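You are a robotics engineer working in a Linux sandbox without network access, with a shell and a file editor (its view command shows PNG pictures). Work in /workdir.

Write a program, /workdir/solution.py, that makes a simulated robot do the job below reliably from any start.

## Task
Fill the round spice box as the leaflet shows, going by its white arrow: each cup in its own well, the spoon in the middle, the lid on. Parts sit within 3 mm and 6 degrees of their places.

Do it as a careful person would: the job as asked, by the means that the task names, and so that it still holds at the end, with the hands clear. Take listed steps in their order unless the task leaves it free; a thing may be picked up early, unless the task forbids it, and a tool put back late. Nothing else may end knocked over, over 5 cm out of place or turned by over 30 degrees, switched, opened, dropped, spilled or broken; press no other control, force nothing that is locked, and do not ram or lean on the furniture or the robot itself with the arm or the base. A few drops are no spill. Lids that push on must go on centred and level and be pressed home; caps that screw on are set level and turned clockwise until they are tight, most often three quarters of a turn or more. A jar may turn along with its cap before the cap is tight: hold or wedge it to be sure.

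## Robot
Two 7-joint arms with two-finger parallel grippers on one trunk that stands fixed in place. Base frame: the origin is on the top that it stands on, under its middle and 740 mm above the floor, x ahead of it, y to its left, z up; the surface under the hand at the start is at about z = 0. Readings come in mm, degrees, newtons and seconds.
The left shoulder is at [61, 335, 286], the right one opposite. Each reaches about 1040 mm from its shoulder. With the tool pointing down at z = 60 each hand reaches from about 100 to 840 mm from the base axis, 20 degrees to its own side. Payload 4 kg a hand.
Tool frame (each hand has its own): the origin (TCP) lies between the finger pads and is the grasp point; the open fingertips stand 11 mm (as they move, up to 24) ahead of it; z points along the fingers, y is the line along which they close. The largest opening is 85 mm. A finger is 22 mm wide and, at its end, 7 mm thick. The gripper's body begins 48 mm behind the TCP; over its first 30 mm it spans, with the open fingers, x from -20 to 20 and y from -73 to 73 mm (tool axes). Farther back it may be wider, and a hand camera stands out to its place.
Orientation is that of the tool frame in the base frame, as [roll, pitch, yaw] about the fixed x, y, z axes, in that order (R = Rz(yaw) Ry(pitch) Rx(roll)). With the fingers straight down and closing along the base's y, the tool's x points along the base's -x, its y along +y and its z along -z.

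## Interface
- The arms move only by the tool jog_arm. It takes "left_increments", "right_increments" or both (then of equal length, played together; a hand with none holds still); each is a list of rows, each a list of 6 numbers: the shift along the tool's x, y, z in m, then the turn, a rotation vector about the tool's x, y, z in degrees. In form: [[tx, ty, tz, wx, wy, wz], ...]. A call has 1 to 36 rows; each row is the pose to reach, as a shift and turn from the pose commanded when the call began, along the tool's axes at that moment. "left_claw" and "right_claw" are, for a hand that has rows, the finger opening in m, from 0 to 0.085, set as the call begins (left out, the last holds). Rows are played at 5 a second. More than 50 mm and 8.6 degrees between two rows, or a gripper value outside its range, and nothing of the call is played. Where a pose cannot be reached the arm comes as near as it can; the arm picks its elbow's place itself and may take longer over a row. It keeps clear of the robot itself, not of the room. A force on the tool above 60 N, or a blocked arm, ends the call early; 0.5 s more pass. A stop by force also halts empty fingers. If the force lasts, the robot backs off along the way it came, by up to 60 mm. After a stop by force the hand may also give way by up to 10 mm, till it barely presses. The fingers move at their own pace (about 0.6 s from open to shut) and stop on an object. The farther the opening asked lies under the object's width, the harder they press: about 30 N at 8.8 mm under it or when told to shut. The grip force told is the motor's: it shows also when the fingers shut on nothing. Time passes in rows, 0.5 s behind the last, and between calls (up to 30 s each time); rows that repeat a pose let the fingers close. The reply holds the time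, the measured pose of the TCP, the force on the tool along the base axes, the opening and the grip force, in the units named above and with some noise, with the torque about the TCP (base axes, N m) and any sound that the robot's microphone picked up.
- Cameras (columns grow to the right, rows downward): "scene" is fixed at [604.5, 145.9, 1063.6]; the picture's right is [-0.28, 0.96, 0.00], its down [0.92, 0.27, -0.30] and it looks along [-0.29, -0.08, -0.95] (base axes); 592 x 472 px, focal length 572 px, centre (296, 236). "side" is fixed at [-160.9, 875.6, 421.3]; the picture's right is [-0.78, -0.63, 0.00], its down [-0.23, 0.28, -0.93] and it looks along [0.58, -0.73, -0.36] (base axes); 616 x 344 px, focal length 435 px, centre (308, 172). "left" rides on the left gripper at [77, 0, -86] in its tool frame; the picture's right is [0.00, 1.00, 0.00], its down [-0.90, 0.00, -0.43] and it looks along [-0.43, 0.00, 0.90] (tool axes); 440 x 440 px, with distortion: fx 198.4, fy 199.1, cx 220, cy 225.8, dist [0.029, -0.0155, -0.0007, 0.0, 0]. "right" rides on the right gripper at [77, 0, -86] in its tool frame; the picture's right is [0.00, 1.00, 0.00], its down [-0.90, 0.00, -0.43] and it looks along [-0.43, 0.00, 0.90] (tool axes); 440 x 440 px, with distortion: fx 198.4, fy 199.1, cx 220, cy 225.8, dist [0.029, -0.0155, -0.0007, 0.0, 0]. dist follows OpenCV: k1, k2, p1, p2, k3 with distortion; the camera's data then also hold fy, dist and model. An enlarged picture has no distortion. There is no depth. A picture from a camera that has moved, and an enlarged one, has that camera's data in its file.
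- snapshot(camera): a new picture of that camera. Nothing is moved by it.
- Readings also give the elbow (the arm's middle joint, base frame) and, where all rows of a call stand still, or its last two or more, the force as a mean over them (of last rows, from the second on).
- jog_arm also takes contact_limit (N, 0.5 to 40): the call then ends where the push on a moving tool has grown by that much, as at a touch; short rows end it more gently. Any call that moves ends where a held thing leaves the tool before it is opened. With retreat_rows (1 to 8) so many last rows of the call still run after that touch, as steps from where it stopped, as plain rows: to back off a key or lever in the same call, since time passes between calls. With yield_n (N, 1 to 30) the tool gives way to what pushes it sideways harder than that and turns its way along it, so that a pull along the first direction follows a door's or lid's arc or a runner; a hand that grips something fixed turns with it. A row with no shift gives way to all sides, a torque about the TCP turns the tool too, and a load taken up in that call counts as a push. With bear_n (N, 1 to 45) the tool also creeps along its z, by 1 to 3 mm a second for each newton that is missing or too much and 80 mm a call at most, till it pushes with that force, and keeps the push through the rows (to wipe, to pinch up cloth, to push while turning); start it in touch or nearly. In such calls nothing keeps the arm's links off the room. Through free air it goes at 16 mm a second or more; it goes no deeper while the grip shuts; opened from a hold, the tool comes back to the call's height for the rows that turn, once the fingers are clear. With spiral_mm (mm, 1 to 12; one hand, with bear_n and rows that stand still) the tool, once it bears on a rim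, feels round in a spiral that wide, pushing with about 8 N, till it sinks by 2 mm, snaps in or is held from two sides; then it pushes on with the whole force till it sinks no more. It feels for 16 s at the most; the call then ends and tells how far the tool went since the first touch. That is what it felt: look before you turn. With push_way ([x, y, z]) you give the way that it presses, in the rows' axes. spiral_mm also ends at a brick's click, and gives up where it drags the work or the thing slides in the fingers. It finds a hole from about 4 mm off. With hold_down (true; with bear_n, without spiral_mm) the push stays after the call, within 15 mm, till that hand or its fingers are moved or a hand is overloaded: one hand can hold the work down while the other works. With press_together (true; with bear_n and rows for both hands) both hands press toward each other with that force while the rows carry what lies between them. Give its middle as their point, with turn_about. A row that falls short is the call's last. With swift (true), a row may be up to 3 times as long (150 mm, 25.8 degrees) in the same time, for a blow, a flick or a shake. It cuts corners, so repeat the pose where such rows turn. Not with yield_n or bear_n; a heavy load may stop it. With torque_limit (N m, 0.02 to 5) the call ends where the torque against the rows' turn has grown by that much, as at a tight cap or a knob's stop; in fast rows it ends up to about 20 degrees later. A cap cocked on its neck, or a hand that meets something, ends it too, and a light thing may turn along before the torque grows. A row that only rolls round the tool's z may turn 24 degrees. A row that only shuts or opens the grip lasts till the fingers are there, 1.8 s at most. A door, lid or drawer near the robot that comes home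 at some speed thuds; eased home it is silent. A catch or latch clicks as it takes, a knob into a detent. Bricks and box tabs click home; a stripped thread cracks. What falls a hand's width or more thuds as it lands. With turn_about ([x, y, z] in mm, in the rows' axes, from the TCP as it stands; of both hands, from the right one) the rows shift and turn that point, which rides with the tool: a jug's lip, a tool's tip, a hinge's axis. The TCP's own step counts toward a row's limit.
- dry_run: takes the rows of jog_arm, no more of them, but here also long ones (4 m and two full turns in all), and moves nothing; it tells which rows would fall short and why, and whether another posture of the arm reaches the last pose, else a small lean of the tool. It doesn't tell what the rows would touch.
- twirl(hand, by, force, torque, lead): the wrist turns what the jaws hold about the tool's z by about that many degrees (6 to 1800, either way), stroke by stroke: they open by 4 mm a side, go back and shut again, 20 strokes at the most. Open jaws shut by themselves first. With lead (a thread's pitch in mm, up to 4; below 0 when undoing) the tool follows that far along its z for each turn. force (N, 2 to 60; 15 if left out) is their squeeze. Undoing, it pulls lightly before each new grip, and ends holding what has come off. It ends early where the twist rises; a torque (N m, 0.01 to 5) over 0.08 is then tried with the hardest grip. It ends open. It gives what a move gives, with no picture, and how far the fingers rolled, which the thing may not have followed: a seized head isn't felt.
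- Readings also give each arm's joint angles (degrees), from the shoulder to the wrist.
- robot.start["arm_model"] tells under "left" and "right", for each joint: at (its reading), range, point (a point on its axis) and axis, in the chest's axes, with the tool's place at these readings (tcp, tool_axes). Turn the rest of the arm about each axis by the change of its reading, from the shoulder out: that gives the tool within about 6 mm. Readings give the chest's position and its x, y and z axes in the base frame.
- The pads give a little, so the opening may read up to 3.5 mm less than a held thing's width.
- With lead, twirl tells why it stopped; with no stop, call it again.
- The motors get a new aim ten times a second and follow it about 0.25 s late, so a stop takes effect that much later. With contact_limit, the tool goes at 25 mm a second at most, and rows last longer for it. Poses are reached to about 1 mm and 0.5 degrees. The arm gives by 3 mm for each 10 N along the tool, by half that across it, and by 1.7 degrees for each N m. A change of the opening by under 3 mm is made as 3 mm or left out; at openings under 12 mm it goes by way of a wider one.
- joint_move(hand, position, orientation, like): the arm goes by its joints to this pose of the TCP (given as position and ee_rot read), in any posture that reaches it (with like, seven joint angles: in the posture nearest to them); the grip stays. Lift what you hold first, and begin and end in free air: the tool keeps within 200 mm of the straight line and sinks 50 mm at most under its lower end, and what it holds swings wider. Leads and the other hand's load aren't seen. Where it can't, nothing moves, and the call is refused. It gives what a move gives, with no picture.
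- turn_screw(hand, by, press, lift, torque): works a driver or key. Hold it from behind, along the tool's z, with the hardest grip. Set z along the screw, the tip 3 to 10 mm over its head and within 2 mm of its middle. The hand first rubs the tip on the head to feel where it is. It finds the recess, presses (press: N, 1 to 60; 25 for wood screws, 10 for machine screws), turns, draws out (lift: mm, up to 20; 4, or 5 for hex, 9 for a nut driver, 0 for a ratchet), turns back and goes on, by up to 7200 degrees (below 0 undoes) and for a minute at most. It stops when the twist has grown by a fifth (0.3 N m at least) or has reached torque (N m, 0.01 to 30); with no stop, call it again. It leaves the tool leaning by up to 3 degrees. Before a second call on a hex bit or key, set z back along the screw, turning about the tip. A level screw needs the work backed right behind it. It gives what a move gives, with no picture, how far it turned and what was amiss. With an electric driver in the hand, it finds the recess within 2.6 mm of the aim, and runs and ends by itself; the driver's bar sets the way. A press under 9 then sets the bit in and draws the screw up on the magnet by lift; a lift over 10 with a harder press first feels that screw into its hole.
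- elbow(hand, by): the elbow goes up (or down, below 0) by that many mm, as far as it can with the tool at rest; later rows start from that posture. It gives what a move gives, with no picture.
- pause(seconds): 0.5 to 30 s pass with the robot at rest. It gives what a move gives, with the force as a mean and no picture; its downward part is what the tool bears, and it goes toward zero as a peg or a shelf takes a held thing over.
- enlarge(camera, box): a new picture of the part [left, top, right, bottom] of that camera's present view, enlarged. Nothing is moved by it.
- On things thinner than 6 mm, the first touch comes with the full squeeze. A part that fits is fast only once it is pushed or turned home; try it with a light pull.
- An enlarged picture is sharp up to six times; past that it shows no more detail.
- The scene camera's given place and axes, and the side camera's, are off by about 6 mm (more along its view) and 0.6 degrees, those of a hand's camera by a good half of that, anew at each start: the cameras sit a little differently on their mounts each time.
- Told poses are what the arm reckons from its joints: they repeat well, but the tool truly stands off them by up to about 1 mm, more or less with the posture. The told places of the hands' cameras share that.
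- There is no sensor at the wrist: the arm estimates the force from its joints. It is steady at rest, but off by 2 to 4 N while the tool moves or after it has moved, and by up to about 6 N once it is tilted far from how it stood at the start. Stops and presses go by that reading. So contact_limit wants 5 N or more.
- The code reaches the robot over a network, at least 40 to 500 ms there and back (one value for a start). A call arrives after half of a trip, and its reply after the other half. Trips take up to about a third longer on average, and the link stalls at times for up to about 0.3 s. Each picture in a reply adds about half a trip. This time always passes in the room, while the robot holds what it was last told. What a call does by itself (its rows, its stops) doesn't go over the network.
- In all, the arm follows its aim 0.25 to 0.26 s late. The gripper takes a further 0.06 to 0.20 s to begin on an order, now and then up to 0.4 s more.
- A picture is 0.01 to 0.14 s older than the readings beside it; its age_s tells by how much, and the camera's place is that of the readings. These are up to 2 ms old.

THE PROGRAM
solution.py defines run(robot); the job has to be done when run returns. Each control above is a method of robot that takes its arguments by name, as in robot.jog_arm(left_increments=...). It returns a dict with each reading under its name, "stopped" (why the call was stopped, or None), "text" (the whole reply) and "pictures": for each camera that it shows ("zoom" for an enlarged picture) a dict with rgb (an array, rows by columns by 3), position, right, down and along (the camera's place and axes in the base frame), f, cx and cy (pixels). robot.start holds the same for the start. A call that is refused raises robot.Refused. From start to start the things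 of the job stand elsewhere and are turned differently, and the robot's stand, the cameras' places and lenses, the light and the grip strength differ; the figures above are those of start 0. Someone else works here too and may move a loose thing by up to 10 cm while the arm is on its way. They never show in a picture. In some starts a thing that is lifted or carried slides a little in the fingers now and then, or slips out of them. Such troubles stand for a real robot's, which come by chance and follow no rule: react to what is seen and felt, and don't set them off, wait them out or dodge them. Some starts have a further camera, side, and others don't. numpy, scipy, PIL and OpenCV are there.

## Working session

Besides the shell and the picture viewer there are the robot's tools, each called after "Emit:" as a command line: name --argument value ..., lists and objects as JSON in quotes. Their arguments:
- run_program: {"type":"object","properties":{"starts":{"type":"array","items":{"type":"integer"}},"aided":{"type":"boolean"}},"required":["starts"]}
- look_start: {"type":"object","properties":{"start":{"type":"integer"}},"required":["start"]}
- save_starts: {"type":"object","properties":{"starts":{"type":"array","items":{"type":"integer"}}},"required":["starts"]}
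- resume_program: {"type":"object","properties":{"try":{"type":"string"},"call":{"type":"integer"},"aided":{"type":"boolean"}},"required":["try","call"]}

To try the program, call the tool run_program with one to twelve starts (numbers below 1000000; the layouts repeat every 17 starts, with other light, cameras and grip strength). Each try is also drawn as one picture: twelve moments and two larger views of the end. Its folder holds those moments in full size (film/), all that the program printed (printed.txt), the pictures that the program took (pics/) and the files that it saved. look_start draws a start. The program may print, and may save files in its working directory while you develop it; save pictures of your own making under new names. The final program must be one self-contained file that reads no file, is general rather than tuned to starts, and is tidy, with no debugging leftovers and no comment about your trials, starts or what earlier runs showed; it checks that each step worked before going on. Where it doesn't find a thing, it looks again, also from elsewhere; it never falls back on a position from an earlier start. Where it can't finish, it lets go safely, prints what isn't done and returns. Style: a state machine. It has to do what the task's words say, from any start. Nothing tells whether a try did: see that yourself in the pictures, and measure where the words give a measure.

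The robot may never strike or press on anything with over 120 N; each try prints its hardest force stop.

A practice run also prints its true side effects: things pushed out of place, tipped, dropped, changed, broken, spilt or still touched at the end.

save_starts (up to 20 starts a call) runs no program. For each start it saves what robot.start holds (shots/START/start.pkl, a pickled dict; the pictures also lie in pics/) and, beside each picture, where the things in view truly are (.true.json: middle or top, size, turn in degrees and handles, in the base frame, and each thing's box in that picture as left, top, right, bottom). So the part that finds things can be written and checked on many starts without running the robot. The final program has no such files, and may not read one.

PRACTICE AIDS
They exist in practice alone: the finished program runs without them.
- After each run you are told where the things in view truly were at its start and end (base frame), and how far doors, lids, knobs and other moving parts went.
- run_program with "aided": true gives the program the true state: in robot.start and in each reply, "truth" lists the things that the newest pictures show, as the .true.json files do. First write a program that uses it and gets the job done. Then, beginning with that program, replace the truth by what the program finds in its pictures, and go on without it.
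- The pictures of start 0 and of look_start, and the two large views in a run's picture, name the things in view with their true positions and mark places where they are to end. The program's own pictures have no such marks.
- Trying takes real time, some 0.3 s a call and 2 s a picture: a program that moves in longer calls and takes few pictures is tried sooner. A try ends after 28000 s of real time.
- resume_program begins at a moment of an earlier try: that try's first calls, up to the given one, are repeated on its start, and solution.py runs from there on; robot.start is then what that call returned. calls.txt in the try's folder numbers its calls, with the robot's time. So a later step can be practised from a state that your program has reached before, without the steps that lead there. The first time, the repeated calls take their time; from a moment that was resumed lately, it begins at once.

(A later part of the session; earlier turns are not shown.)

View /workdir/runs/046_start164/film.png

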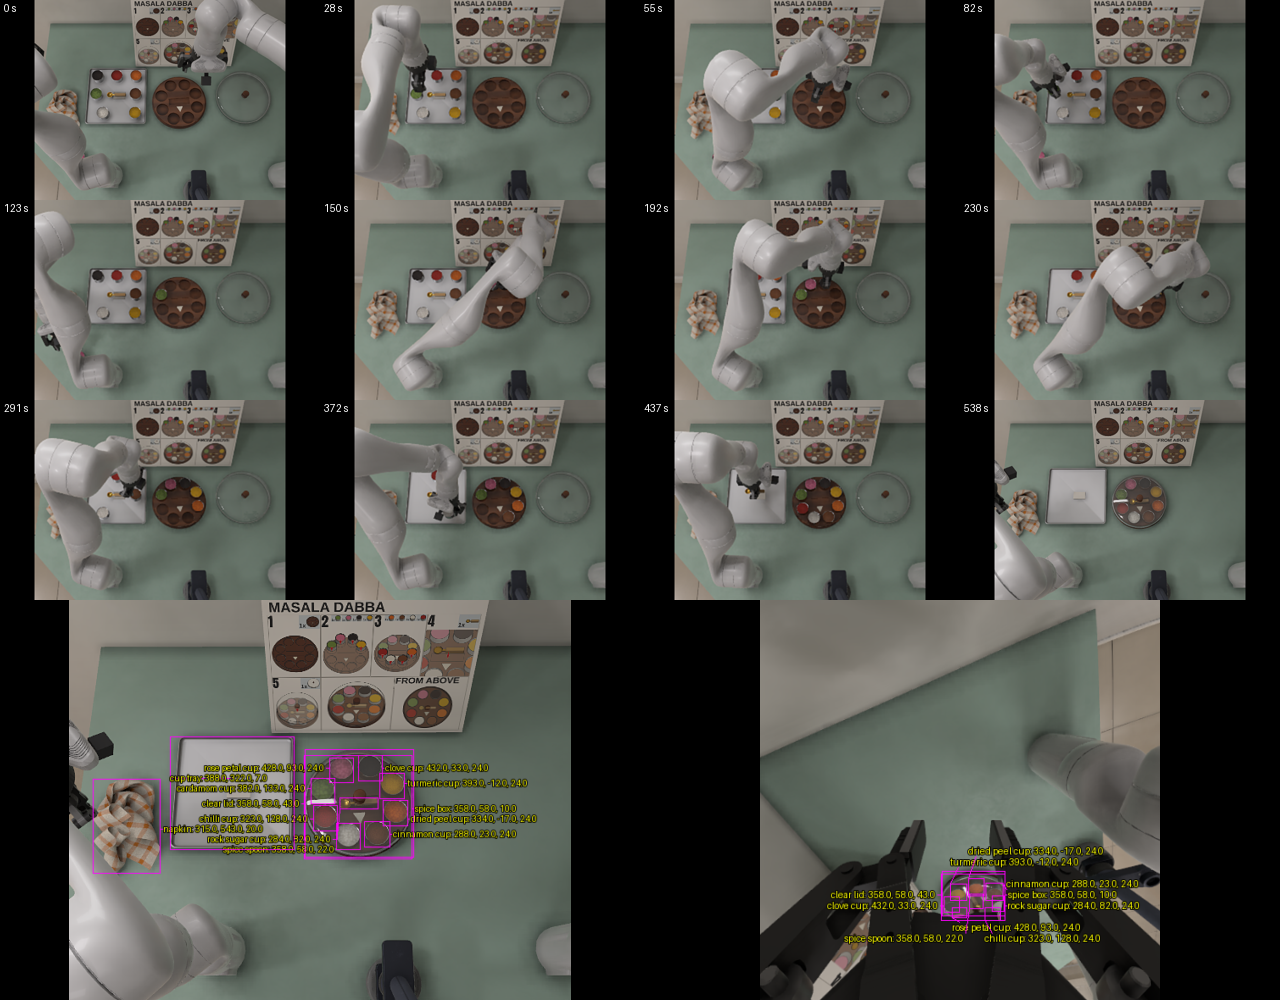

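Emit:
run_program --starts '[174,175,176,177,178,179,180,181,182,183,184,193]'

```text
start 174: the program ran to its end; ended at 451 s after 238 calls; force stops 0; side effects: none; picture: runs/047_start174/film.png
truly, at the start (base frame, mm): spice box middle [372.0, -49.0, 10.0], turned -95.0 degrees; turmeric cup middle [138.0, 134.0, 16.0], turned -60.0 degrees; clove cup middle [470.0, 304.0, 20.0], turned -90.0 degrees; rose petal cup middle [164.0, 254.0, 16.0], turned -98.0 degrees; cardamom cup middle [405.0, 304.0, 20.0], turned -94.0 degrees; chilli cup middle [470.0, 222.0, 20.0], turned -90.0 degrees; rock sugar cup middle [312.0, 195.0, 20.0], turned -103.0 degrees; cinnamon cup middle [388.0, 140.0, 20.0], turned -90.0 degrees; dried peel cup middle [470.0, 140.0, 20.0], turned -90.0 degrees; spice spoon middle [388.0, 222.0, 18.0], turned -90.0 degrees; clear lid middle [371.0, -311.0, 31.0], turned -95.0 degrees; spice box leaflet middle [620.0, -48.0, 133.0], turned -90.0 degrees; napkin middle [315.0, 443.0, 20.0], its own corners [[324.0, 457.0, 1.0], [218.0, 387.0, 3.0], [215.0, 483.0, 8.0], [319.0, 418.0, 54.0]], 19% lying open; cup tray middle [388.0, 222.0, 7.0], turned -90.0 degrees
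truly, at the end (base frame, mm): spice box middle [372.0, -49.0, 10.0], turned -95.0 degrees; turmeric cup middle [395.0, -122.0, 24.0], turned 46.0 degrees; clove cup middle [441.0, -84.0, 24.0], turned -98.0 degrees; rose petal cup middle [446.0, -25.0, 24.0], turned -88.0 degrees; cardamom cup middle [407.0, 21.0, 24.0], turned -124.0 degrees; chilli cup middle [348.0, 26.0, 24.0], turned -88.0 degrees; rock sugar cup middle [302.0, -12.0, 24.0], turned -147.0 degrees; cinnamon cup middle [297.0, -72.0, 24.0], turned -92.0 degrees; dried peel cup middle [336.0, -118.0, 24.0], turned -130.0 degrees; spice spoon middle [372.0, -48.0, 22.0], turned -95.0 degrees; clear lid middle [371.0, -48.0, 43.0], turned -49.0 degrees; napkin middle [315.0, 443.0, 20.0], its own corners [[324.0, 457.0, 1.0], [218.0, 387.0, 3.0], [215.0, 483.0, 8.0], [319.0, 418.0, 54.0]], 19% lying open; cup tray middle [388.0, 222.0, 7.0], turned -90.0 degrees
The box is filled and its lid is on.

start 175: the program ran to its end; ended at 501 s after 261 calls; force stops 0; side effects: none; picture: runs/047_start175/film.png
truly, at the start (base frame, mm): spice box middle [377.0, -49.0, 10.0], turned -88.0 degrees; turmeric cup middle [170.0, 120.0, 16.0], turned -54.0 degrees; clove cup middle [470.0, 304.0, 20.0], turned -90.0 degrees; rose petal cup middle [177.0, 315.0, 16.0], turned 73.0 degrees; cardamom cup middle [388.0, 304.0, 20.0], turned -90.0 degrees; chilli cup middle [439.0, 230.0, 20.0], turned -90.0 degrees; rock sugar cup middle [306.0, 222.0, 20.0], turned -90.0 degrees; cinnamon cup middle [400.0, 132.0, 20.0], turned 148.0 degrees; dried peel cup middle [470.0, 140.0, 20.0], turned -90.0 degrees; spice spoon middle [388.0, 222.0, 18.0], turned -90.0 degrees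; clear lid middle [359.0, -317.0, 31.0], turned -87.0 degrees; spice box leaflet middle [620.0, -48.0, 133.0], turned -90.0 degrees; napkin middle [315.0, 443.0, 20.0], its own corners [[324.0, 457.0, 1.0], [218.0, 387.0, 3.0], [215.0, 483.0, 8.0], [319.0, 418.0, 54.0]], 19% lying open; cup tray middle [388.0, 222.0, 7.0], turned -90.0 degrees
truly, at the end (base frame, mm): spice box middle [376.0, -48.0, 10.0], turned -87.0 degrees; turmeric cup middle [409.0, -118.0, 24.0], turned 43.0 degrees; clove cup middle [449.0, -75.0, 24.0], turned -96.0 degrees; rose petal cup middle [446.0, -15.0, 24.0], turned 88.0 degrees; cardamom cup middle [402.0, 25.0, 24.0], turned -125.0 degrees; chilli cup middle [343.0, 22.0, 24.0], turned -76.0 degrees; rock sugar cup middle [302.0, -21.0, 24.0], turned -132.0 degrees; cinnamon cup middle [305.0, -82.0, 24.0], turned 148.0 degrees; dried peel cup middle [350.0, -122.0, 24.0], turned -114.0 degrees; spice spoon middle [376.0, -48.0, 22.0], turned -87.0 degrees; clear lid middle [376.0, -48.0, 43.0], turned -41.0 degrees; napkin middle [315.0, 443.0, 20.0], its own corners [[324.0, 457.0, 1.0], [218.0, 387.0, 3.0], [215.0, 483.0, 8.0], [319.0, 418.0, 54.0]], 19% lying open; cup tray middle [388.0, 222.0, 7.0], turned -90.0 degrees
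rose petal: it has been moved
dried peel: stopped in row 5 (left hand): the held thing left the tool; the commanded pose is now the measured one
The box is filled and its lid is on.

start 176: the program ran to its end; ended at 602 s after 280 calls; force stops 0; side effects: none; picture: runs/047_start176/film.png
truly, at the start (base frame, mm): spice box middle [374.0, -144.0, 10.0], turned -49.0 degrees; turmeric cup middle [-16.0, -101.0, 16.0], turned 115.0 degrees; clove cup middle [188.0, 194.0, 20.0], turned -45.0 degrees; rose petal cup middle [-106.0, 14.0, 16.0], turned -35.0 degrees; cardamom cup middle [130.0, 136.0, 20.0], turned -45.0 degrees; chilli cup middle [247.0, 148.0, 20.0], turned -28.0 degrees; rock sugar cup middle [130.0, 20.0, 20.0], turned -45.0 degrees; cinnamon cup middle [246.0, 20.0, 20.0], turned -45.0 degrees; dried peel cup middle [304.0, 78.0, 20.0], turned -45.0 degrees; spice spoon middle [188.0, 78.0, 18.0], turned -45.0 degrees; clear lid middle [570.0, -304.0, 31.0], turned -45.0 degrees; spice box leaflet middle [543.0, 51.0, 133.0], turned -45.0 degrees; cup tray middle [188.0, 78.0, 7.0], turned -45.0 degrees
truly, at the end (base frame, mm): spice box middle [374.0, -144.0, 10.0], turned -49.0 degrees; turmeric cup middle [443.0, -179.0, 24.0], turned 12.0 degrees; clove cup middle [448.0, -120.0, 24.0], turned -31.0 degrees; rose petal cup middle [409.0, -75.0, 24.0], turned -35.0 degrees; cardamom cup middle [349.0, -70.0, 24.0], turned -88.0 degrees; chilli cup middle [304.0, -109.0, 24.0], turned 42.0 degrees; rock sugar cup middle [299.0, -169.0, 24.0], turned -120.0 degrees; cinnamon cup middle [338.0, -214.0, 24.0], turned -43.0 degrees; dried peel cup middle [398.0, -219.0, 24.0], turned -31.0 degrees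; spice spoon middle [373.0, -144.0, 22.0], turned -49.0 degrees; clear lid middle [372.0, -145.0, 43.0], turned -9.0 degrees; cup tray middle [188.0, 78.0, 7.0], turned -45.0 degrees; napkin middle [-20.0, 182.0, 20.0], its own corners [[-23.0, 199.0, 1.0], [-48.0, 74.0, 3.0], [-119.0, 140.0, 8.0], [1.0, 167.0, 54.0]], 19% lying open
cardamom: it has been moved
The box is filled and its lid is on.

start 177: the program ran to its end; ended at 603 s after 269 calls; force stops 0; side effects: none; picture: runs/047_start177/film.png
truly, at the start (base frame, mm): spice box middle [374.0, -53.0, 10.0], turned -97.0 degrees; turmeric cup middle [306.0, 140.0, 20.0], turned -90.0 degrees; clove cup middle [470.0, 304.0, 20.0], turned -90.0 degrees; rose petal cup middle [177.0, 357.0, 16.0], turned -173.0 degrees; cardamom cup middle [388.0, 304.0, 20.0], turned -90.0 degrees; chilli cup middle [470.0, 222.0, 20.0], turned -90.0 degrees; rock sugar cup middle [298.0, 270.0, 20.0], turned -150.0 degrees; cinnamon cup middle [404.0, 125.0, 20.0], turned -11.0 degrees; dried peel cup middle [470.0, 140.0, 20.0], turned -90.0 degrees; spice spoon middle [388.0, 222.0, 18.0], turned -90.0 degrees; clear lid middle [386.0, -316.0, 31.0], turned -88.0 degrees; napkin middle [315.0, 443.0, 20.0], its own corners [[324.0, 457.0, 1.0], [218.0, 387.0, 3.0], [215.0, 483.0, 8.0], [319.0, 418.0, 54.0]], 19% lying open; spice box leaflet middle [632.0, -29.0, 133.0], turned -90.0 degrees; cup tray middle [388.0, 222.0, 7.0], turned -90.0 degrees; letter tray middle [598.0, 417.0, -168.0], turned -90.0 degrees
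truly, at the end (base frame, mm): spice box middle [374.0, -54.0, 10.0], turned -97.0 degrees; turmeric cup middle [395.0, -129.0, 24.0], turned -112.0 degrees; clove cup middle [442.0, -92.0, 24.0], turned -88.0 degrees; rose petal cup middle [449.0, -33.0, 24.0], turned -73.0 degrees; cardamom cup middle [412.0, 15.0, 24.0], turned -121.0 degrees; chilli cup middle [353.0, 21.0, 24.0], turned -125.0 degrees; rock sugar cup middle [306.0, -16.0, 24.0], turned 152.0 degrees; cinnamon cup middle [299.0, -75.0, 24.0], turned -41.0 degrees; dried peel cup middle [335.0, -121.0, 24.0], turned -130.0 degrees; spice spoon middle [374.0, -53.0, 22.0], turned -97.0 degrees; clear lid middle [373.0, -53.0, 43.0], turned -39.0 degrees; napkin middle [315.0, 443.0, 20.0], its own corners [[324.0, 457.0, 1.0], [218.0, 387.0, 3.0], [215.0, 483.0, 8.0], [319.0, 418.0, 54.0]], 19% lying open; cup tray middle [388.0, 222.0, 7.0], turned -90.0 degrees
cardamom: it has been moved
chilli: stopped in row 5 (left hand): the held thing left the tool; the commanded pose is now the measured one
lid: it did not go all the way down
The box is filled and its lid is on.

start 178: the program ran to its end; ended at 886 s after 431 calls; force stops 0; side effects: none; picture: runs/047_start178/film.png
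truly, at the start (base frame, mm): spice box middle [357.0, -75.0, 10.0], turned -90.0 degrees; turmeric cup middle [153.0, 259.0, 16.0], turned -34.0 degrees; clove cup middle [465.0, 316.0, 20.0], turned -91.0 degrees; rose petal cup middle [301.0, 318.0, 20.0], turned -91.0 degrees; cardamom cup middle [383.0, 317.0, 20.0], turned -91.0 degrees; chilli cup middle [464.0, 234.0, 20.0], turned -91.0 degrees; rock sugar cup middle [300.0, 236.0, 20.0], turned -91.0 degrees; cinnamon cup middle [381.0, 139.0, 20.0], turned -144.0 degrees; dried peel cup middle [463.0, 152.0, 20.0], turned -91.0 degrees; spice spoon middle [382.0, 235.0, 18.0], turned -91.0 degrees; clear lid middle [388.0, -318.0, 31.0], turned -90.0 degrees; cup tray middle [382.0, 235.0, 7.0], turned -91.0 degrees; spice box leaflet middle [631.0, -33.0, 133.0], turned -91.0 degrees; napkin middle [315.0, 443.0, 20.0], its own corners [[324.0, 457.0, 1.0], [218.0, 387.0, 3.0], [215.0, 483.0, 8.0], [319.0, 418.0, 54.0]], 19% lying open
truly, at the end (base frame, mm): spice box middle [356.0, -75.0, 10.0], turned -90.0 degrees; turmeric cup middle [386.0, -147.0, 24.0], turned -137.0 degrees; clove cup middle [428.0, -105.0, 24.0], turned 87.0 degrees; rose petal cup middle [428.0, -45.0, 24.0], turned 52.0 degrees; cardamom cup middle [386.0, -3.0, 24.0], turned 86.0 degrees; chilli cup middle [326.0, -3.0, 24.0], turned -132.0 degrees; rock sugar cup middle [284.0, -46.0, 24.0], turned -138.0 degrees; cinnamon cup middle [284.0, -105.0, 24.0], turned 142.0 degrees; dried peel cup middle [327.0, -148.0, 24.0], turned -140.0 degrees; spice spoon middle [357.0, -75.0, 22.0], turned -90.0 degrees; clear lid middle [356.0, -75.0, 43.0], turned -40.0 degrees; napkin middle [315.0, 443.0, 20.0], its own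 corners [[324.0, 457.0, 1.0], [218.0, 387.0, 3.0], [215.0, 483.0, 8.0], [319.0, 418.0, 54.0]], 19% lying open; cup tray middle [382.0, 235.0, 7.0], turned -91.0 degrees
cardamom: stopped in row 9 (left hand): the held thing left the tool; the commanded pose is now the measured one
cardamom: stopped in row 15 (left hand): the held thing left the tool; the commanded pose is now the measured one
rose petal: stopped in row 8 (left hand): the held thing left the tool; the commanded pose is now the measured one
rose petal: stopped in row 6 (left hand): the held thing left the tool; the commanded pose is now the measured one
clove: stopped in row 14 (left hand): the held thing left the tool; the commanded pose is now the measured one
lid: stopped in row 7 (right hand): the held thing left the tool; the commanded pose is now the measured one
The box is filled and its lid is on.

start 179: the program ran to its end; ended at 723 s after 315 calls; force stops 0; side effects: none; picture: runs/047_start179/film.png
truly, at the start (base frame, mm): spice box middle [303.0, -108.0, 10.0], turned -86.0 degrees; turmeric cup middle [36.0, 199.0, 16.0], turned 86.0 degrees; clove cup middle [416.0, 247.0, 20.0], turned -91.0 degrees; rose petal cup middle [175.0, 254.0, 16.0], turned -133.0 degrees; cardamom cup middle [352.0, 246.0, 20.0], turned 3.0 degrees; chilli cup middle [414.0, 165.0, 20.0], turned -91.0 degrees; rock sugar cup middle [274.0, 160.0, 20.0], turned 146.0 degrees; cinnamon cup middle [331.0, 85.0, 20.0], turned -91.0 degrees; dried peel cup middle [421.0, 67.0, 20.0], turned -162.0 degrees; spice spoon middle [332.0, 167.0, 18.0], turned -91.0 degrees; clear lid middle [338.0, -368.0, 31.0], turned -90.0 degrees; spice box leaflet middle [575.0, -84.0,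 133.0], turned -90.0 degrees; cup tray middle [333.0, 167.0, 7.0], turned -91.0 degrees; napkin middle [265.0, 393.0, 20.0], its own corners [[274.0, 407.0, 1.0], [168.0, 337.0, 3.0], [165.0, 433.0, 8.0], [269.0, 368.0, 54.0]], 19% lying open
truly, at the end (base frame, mm): spice box middle [303.0, -108.0, 10.0], turned -86.0 degrees; turmeric cup middle [338.0, -178.0, 24.0], turned 116.0 degrees; clove cup middle [377.0, -132.0, 24.0], turned -87.0 degrees; rose petal cup middle [372.0, -74.0, 24.0], turned -110.0 degrees; cardamom cup middle [328.0, -34.0, 24.0], turned -27.0 degrees; chilli cup middle [269.0, -38.0, 24.0], turned -164.0 degrees; rock sugar cup middle [229.0, -82.0, 24.0], turned -172.0 degrees; cinnamon cup middle [234.0, -142.0, 24.0], turned -44.0 degrees; dried peel cup middle [278.0, -181.0, 24.0], turned -153.0 degrees; spice spoon middle [303.0, -108.0, 22.0], turned -86.0 degrees; clear lid middle [304.0, -108.0, 43.0], turned -25.0 degrees; napkin middle [265.0, 393.0, 20.0], its own corners [[274.0, 407.0, 1.0], [168.0, 337.0, 3.0], [165.0, 433.0, 8.0], [269.0, 368.0, 54.0]], 19% lying open; cup tray middle [333.0, 167.0, 7.0], turned -91.0 degrees
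rose petal: it has been moved
rose petal: it did not go all the way down
turmeric: stopped in row 16 (left hand): the held thing left the tool; the commanded pose is now the measured one
turmeric: stopped in row 4 (right hand): the held thing left the tool; the commanded pose is now the measured one
cinnamon: stopped in row 8 (right hand): the held thing left the tool; the commanded pose is now the measured one
The box is filled and its lid is on.

start 180: the program ran to its end; ended at 494 s after 246 calls; force stops 0; side effects: none; picture: runs/047_start180/film.png
truly, at the start (base frame, mm): spice box middle [302.0, -145.0, 10.0], turned -92.0 degrees; turmeric cup middle [256.0, 40.0, 20.0], turned -90.0 degrees; clove cup middle [420.0, 204.0, 20.0], turned -90.0 degrees; rose petal cup middle [162.0, 191.0, 16.0], turned -29.0 degrees; cardamom cup middle [339.0, 219.0, 20.0], turned -93.0 degrees; chilli cup middle [420.0, 122.0, 20.0], turned -90.0 degrees; rock sugar cup middle [177.0, 95.0, 16.0], turned -67.0 degrees; cinnamon cup middle [338.0, 40.0, 20.0], turned -90.0 degrees; dried peel cup middle [420.0, 40.0, 20.0], turned -90.0 degrees; spice spoon middle [338.0, 122.0, 18.0], turned -90.0 degrees; clear lid middle [324.0, -405.0, 31.0], turned -91.0 degrees; spice box leaflet middle [570.0, -148.0, 133.0], turned -90.0 degrees; cup tray middle [338.0, 122.0, 7.0], turned -90.0 degrees; napkin middle [265.0, 343.0, 20.0], its own corners [[274.0, 357.0, 1.0], [168.0, 287.0, 3.0], [165.0, 383.0, 8.0], [269.0, 318.0, 54.0]], 19% lying open
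truly, at the end (base frame, mm): spice box middle [302.0, -145.0, 10.0], turned -92.0 degrees; turmeric cup middle [329.0, -218.0, 24.0], turned -66.0 degrees; clove cup middle [374.0, -178.0, 24.0], turned -98.0 degrees; rose petal cup middle [376.0, -118.0, 24.0], turned -15.0 degrees; cardamom cup middle [335.0, -74.0, 24.0], turned -117.0 degrees; chilli cup middle [276.0, -71.0, 24.0], turned -88.0 degrees; rock sugar cup middle [232.0, -112.0, 24.0], turned -67.0 degrees; cinnamon cup middle [229.0, -171.0, 24.0], turned -44.0 degrees; dried peel cup middle [271.0, -215.0, 24.0], turned 62.0 degrees; spice spoon middle [303.0, -145.0, 22.0], turned -92.0 degrees; clear lid middle [303.0, -145.0, 43.0], turned -27.0 degrees; napkin middle [265.0, 343.0, 20.0], its own corners [[274.0, 357.0, 1.0], [168.0, 287.0, 3.0], [165.0, 383.0, 8.0], [269.0, 318.0, 54.0]], 19% lying open; cup tray middle [338.0, 122.0, 7.0], turned -90.0 degrees
The box is filled and its lid is on.

start 181: the program ran to its end; ended at 501 s after 266 calls; force stops 0; side effects: none; picture: runs/047_start181/film.png
truly, at the start (base frame, mm): spice box middle [358.0, 58.0, 10.0], turned -86.0 degrees; turmeric cup middle [306.0, 240.0, 20.0], turned -90.0 degrees; clove cup middle [470.0, 404.0, 20.0], turned -90.0 degrees; rose petal cup middle [128.0, 455.0, 16.0], turned 115.0 degrees; cardamom cup middle [388.0, 404.0, 20.0], turned -90.0 degrees; chilli cup middle [470.0, 322.0, 20.0], turned -90.0 degrees; rock sugar cup middle [306.0, 372.0, 20.0], turned 176.0 degrees; cinnamon cup middle [388.0, 240.0, 20.0], turned -90.0 degrees; dried peel cup middle [470.0, 240.0, 20.0], turned -90.0 degrees; spice spoon middle [388.0, 322.0, 18.0], turned -90.0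 degrees; clear lid middle [379.0, -212.0, 31.0], turned -81.0 degrees; napkin middle [315.0, 543.0, 20.0], its own corners [[324.0, 557.0, 1.0], [218.0, 487.0, 3.0], [215.0, 583.0, 8.0], [319.0, 518.0, 54.0]], 19% lying open; cup tray middle [388.0, 322.0, 7.0], turned -90.0 degrees; spice box leaflet middle [621.0, 35.0, 133.0], turned -90.0 degrees; letter p tile middle [536.0, 569.0, -159.0], turned -90.0 degrees
truly, at the end (base frame, mm): spice box middle [358.0, 58.0, 10.0], turned -86.0 degrees; turmeric cup middle [393.0, -12.0, 24.0], turned -150.0 degrees; clove cup middle [432.0, 33.0, 24.0], turned -136.0 degrees; rose petal cup middle [428.0, 93.0, 24.0], turned 35.0 degrees; cardamom cup middle [382.0, 132.0, 24.0], turned -138.0 degrees; chilli cup middle [323.0, 127.0, 24.0], turned -96.0 degrees; rock sugar cup middle [284.0, 81.0, 24.0], turned 97.0 degrees; cinnamon cup middle [288.0, 23.0, 24.0], turned -149.0 degrees; dried peel cup middle [333.0, -16.0, 24.0], turned -130.0 degrees; spice spoon middle [358.0, 59.0, 22.0], turned -85.0 degrees; clear lid middle [357.0, 58.0, 43.0], turned -52.0 degrees; napkin middle [315.0, 543.0, 20.0], its own corners [[324.0, 557.0, 1.0], [218.0, 487.0, 3.0], [215.0, 583.0, 8.0], [319.0, 518.0, 54.0]], 19% lying open; cup tray middle [388.0, 322.0, 7.0], turned -90.0 degrees
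cinnamon: stopped in row 5 (left hand): the held thing left the tool; the commanded pose is now the measured one
lid: it has been moved
The box is filled and its lid is on.

start 182: the program ran to its end; ended at 663 s after 326 calls; force stops 0; side effects: none; picture: runs/047_start182/film.png
truly, at the start (base frame, mm): spice box middle [374.0, -51.0, 10.0], turned -86.0 degrees; turmeric cup middle [212.0, 179.0, 16.0], turned -154.0 degrees; clove cup middle [470.0, 304.0, 20.0], turned -90.0 degrees; rose petal cup middle [306.0, 304.0, 20.0], turned -90.0 degrees; cardamom cup middle [388.0, 304.0, 20.0], turned -90.0 degrees; chilli cup middle [485.0, 209.0, 20.0], turned -161.0 degrees; rock sugar cup middle [174.0, 258.0, 16.0], turned -160.0 degrees; cinnamon cup middle [388.0, 140.0, 20.0], turned -90.0 degrees; dried peel cup middle [470.0, 140.0, 20.0], turned -90.0 degrees; spice spoon middle [388.0, 222.0, 18.0], turned -90.0 degrees; clear lid middle [394.0, -314.0, 31.0], turned -92.0 degrees; spice box leaflet middle [627.0, -60.0, 133.0], turned -89.0 degrees; cup tray middle [388.0, 222.0, 7.0], turned -90.0 degrees; napkin middle [315.0, 443.0, 20.0], its own corners [[324.0, 457.0, 1.0], [218.0, 387.0, 3.0], [215.0, 483.0, 8.0], [319.0, 418.0, 54.0]], 19% lying open
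truly, at the end (base frame, mm): spice box middle [374.0, -51.0, 10.0], turned -86.0 degrees; turmeric cup middle [409.0, -121.0, 24.0], turned -65.0 degrees; clove cup middle [448.0, -76.0, 24.0], turned -93.0 degrees; rose petal cup middle [444.0, -16.0, 24.0], turned -104.0 degrees; cardamom cup middle [398.0, 23.0, 24.0], turned -124.0 degrees; chilli cup middle [339.0, 18.0, 24.0], turned 143.0 degrees; rock sugar cup middle [299.0, -27.0, 24.0], turned 158.0 degrees; cinnamon cup middle [305.0, -87.0, 24.0], turned -174.0 degrees; dried peel cup middle [350.0, -126.0, 24.0], turned -120.0 degrees; spice spoon middle [374.0, -52.0, 22.0], turned -85.0 degrees; clear lid middle [373.0, -51.0, 43.0], turned -49.0 degrees; napkin middle [315.0, 443.0, 20.0], its own corners [[324.0, 457.0, 1.0], [218.0, 387.0, 3.0], [215.0, 483.0, 8.0], [319.0, 418.0, 54.0]], 19% lying open; cup tray middle [388.0, 222.0, 7.0], turned -90.0 degrees
clove: it has been moved
clove: stopped in row 7 (left hand): the held thing left the tool; the commanded pose is now the measured one
clove: stopped in row 7 (left hand): the held thing left the tool; the commanded pose is now the measured one
clove: stopped in row 5 (left hand): the held thing left the tool; the commanded pose is now the measured one
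turmeric: stopped in row 7 (left hand): the held thing left the tool; the commanded pose is now the measured one
lid: stopped in row 6 (right hand): the held thing left the tool; the commanded pose is now the measured one
The box is filled and its lid is on.

start 183: the program ran to its end; ended at 522 s after 243 calls; force stops 0; side effects: none; picture: runs/047_start183/film.png
truly, at the start (base frame, mm): spice box middle [318.0, -2.0, 10.0], turned -89.0 degrees; turmeric cup middle [256.0, 190.0, 20.0], turned -90.0 degrees; clove cup middle [420.0, 354.0, 20.0], turned -90.0 degrees; rose petal cup middle [256.0, 354.0, 20.0], turned -90.0 degrees; cardamom cup middle [338.0, 354.0, 20.0], turned -90.0 degrees; chilli cup middle [395.0, 287.0, 20.0], turned 105.0 degrees; rock sugar cup middle [269.0, 282.0, 20.0], turned 148.0 degrees; cinnamon cup middle [338.0, 190.0, 20.0], turned -90.0 degrees; dried peel cup middle [420.0, 190.0, 20.0], turned -90.0 degrees; spice spoon middle [338.0, 272.0, 18.0], turned -90.0 degrees; clear lid middle [319.0, -257.0, 31.0], turned -90.0 degrees; spice box leaflet middle [570.0, 2.0, 133.0], turned -90.0 degrees; cup tray middle [338.0, 272.0, 7.0], turned -90.0 degrees; napkin middle [265.0, 493.0, 20.0], its own corners [[274.0, 507.0, 1.0], [168.0, 437.0, 3.0], [165.0, 533.0, 8.0], [269.0, 468.0, 54.0]], 19% lying open; letter p tile middle [486.0, 519.0, -159.0], turned -90.0 degrees; letter h tile middle [548.0, 519.0, -159.0], turned -90.0 degrees
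truly, at the end (base frame, mm): spice box middle [318.0, -2.0, 10.0], turned -89.0 degrees; turmeric cup middle [349.0, -74.0, 24.0], turned -24.0 degrees; clove cup middle [390.0, -32.0, 24.0], turned -96.0 degrees; rose petal cup middle [390.0, 29.0, 24.0], turned -126.0 degrees; cardamom cup middle [348.0, 70.0, 24.0], turned -136.0 degrees; chilli cup middle [288.0, 69.0, 24.0], turned 109.0 degrees; rock sugar cup middle [246.0, 26.0, 24.0], turned 86.0 degrees; cinnamon cup middle [246.0, -33.0, 24.0], turned -174.0 degrees; dried peel cup middle [289.0, -75.0, 24.0], turned -110.0 degrees; spice spoon middle [319.0, -3.0, 22.0], turned -89.0 degrees; clear lid middle [319.0, -3.0, 43.0], turned -52.0 degrees; napkin middle [265.0, 493.0, 20.0], its own corners [[274.0, 507.0, 1.0], [168.0, 437.0, 3.0], [165.0, 533.0, 8.0], [269.0, 468.0, 54.0]], 19% lying open; cup tray middle [338.0, 272.0, 7.0], turned -90.0 degrees
The box is filled and its lid is on.

start 184: the program ran to its end; ended at 511 s after 251 calls; force stops 0; side effects: none; picture: runs/047_start184/film.png
truly, at the start (base frame, mm): spice box middle [383.0, -155.0, 10.0], turned -88.0 degrees; turmeric cup middle [306.0, 40.0, 20.0], turned -90.0 degrees; clove cup middle [470.0, 204.0, 20.0], turned -90.0 degrees; rose petal cup middle [168.0, 263.0, 16.0], turned -67.0 degrees; cardamom cup middle [407.0, 202.0, 20.0], turned -84.0 degrees; chilli cup middle [449.0, 128.0, 20.0], turned 24.0 degrees; rock sugar cup middle [85.0, 231.0, 16.0], turned 44.0 degrees; cinnamon cup middle [388.0, 40.0, 20.0], turned -90.0 degrees; dried peel cup middle [470.0, 40.0, 20.0], turned -90.0 degrees; spice spoon middle [388.0, 122.0, 18.0], turned -90.0 degrees; clear lid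 middle [371.0, -410.0, 31.0], turned -92.0 degrees; spice box leaflet middle [620.0, -148.0, 133.0], turned -90.0 degrees; cup tray middle [388.0, 122.0, 7.0], turned -90.0 degrees; napkin middle [315.0, 343.0, 20.0], its own corners [[324.0, 357.0, 1.0], [218.0, 287.0, 3.0], [215.0, 383.0, 8.0], [319.0, 318.0, 54.0]], 19% lying open
truly, at the end (base frame, mm): spice box middle [383.0, -155.0, 10.0], turned -88.0 degrees; turmeric cup middle [416.0, -227.0, 24.0], turned -94.0 degrees; clove cup middle [457.0, -182.0, 24.0], turned -116.0 degrees; rose petal cup middle [454.0, -123.0, 24.0], turned 111.0 degrees; cardamom cup middle [410.0, -83.0, 24.0], turned -114.0 degrees; chilli cup middle [351.0, -85.0, 24.0], turned 78.0 degrees; rock sugar cup middle [310.0, -129.0, 24.0], turned -174.0 degrees; cinnamon cup middle [313.0, -188.0, 24.0], turned -80.0 degrees; dried peel cup middle [356.0, -229.0, 24.0], turned -118.0 degrees; spice spoon middle [384.0, -155.0, 22.0], turned -87.0 degrees; clear lid middle [383.0, -155.0, 43.0], turned -45.0 degrees; napkin middle [315.0, 343.0, 20.0], its own corners [[324.0, 357.0, 1.0], [218.0, 287.0, 3.0], [215.0, 383.0, 8.0], [319.0, 318.0, 54.0]], 19% lying open; cup tray middle [388.0, 122.0, 7.0], turned -90.0 degrees
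The box is filled and its lid is on.

start 193: the program ran to its end; ended at 548 s after 264 calls; force stops 0; side effects: none; picture: runs/047_start193/film.png
truly, at the start (base frame, mm): spice box middle [374.0, -144.0, 10.0], turned -49.0 degrees; turmeric cup middle [-16.0, -101.0, 16.0], turned 115.0 degrees; clove cup middle [188.0, 194.0, 20.0], turned -45.0 degrees; rose petal cup middle [-106.0, 14.0, 16.0], turned -35.0 degrees; cardamom cup middle [130.0, 136.0, 20.0], turned -45.0 degrees; chilli cup middle [247.0, 148.0, 20.0], turned -28.0 degrees; rock sugar cup middle [130.0, 20.0, 20.0], turned -45.0 degrees; cinnamon cup middle [246.0, 20.0, 20.0], turned -45.0 degrees; dried peel cup middle [304.0, 78.0, 20.0], turned -45.0 degrees; spice spoon middle [188.0, 78.0, 18.0], turned -45.0 degrees; clear lid middle [570.0, -304.0, 31.0], turned -45.0 degrees; spice box leaflet middle [543.0, 51.0, 133.0], turned -45.0 degrees; cup tray middle [188.0, 78.0, 7.0], turned -45.0 degrees
truly, at the end (base frame, mm): spice box middle [374.0, -144.0, 10.0], turned -49.0 degrees; turmeric cup middle [443.0, -180.0, 24.0], turned 12.0 degrees; clove cup middle [448.0, -120.0, 24.0], turned -31.0 degrees; rose petal cup middle [409.0, -76.0, 24.0], turned -76.0 degrees; cardamom cup middle [349.0, -71.0, 24.0], turned -10.0 degrees; chilli cup middle [304.0, -109.0, 24.0], turned 32.0 degrees; rock sugar cup middle [300.0, -169.0, 24.0], turned -53.0 degrees; cinnamon cup middle [339.0, -214.0, 24.0], turned -49.0 degrees; dried peel cup middle [398.0, -218.0, 24.0], turned -87.0 degrees; spice spoon middle [374.0, -144.0, 22.0], turned -50.0 degrees; clear lid middle [375.0, -145.0, 43.0], turned -11.0 degrees; cup tray middle [188.0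, 78.0, 7.0], turned -45.0 degrees; napkin middle [-20.0, 182.0, 20.0], its own corners [[-23.0, 199.0, 1.0], [-48.0, 74.0, 3.0], [-119.0, 140.0, 8.0], [1.0, 167.0, 54.0]], 19% lying open
The box is filled and its lid is on.
```

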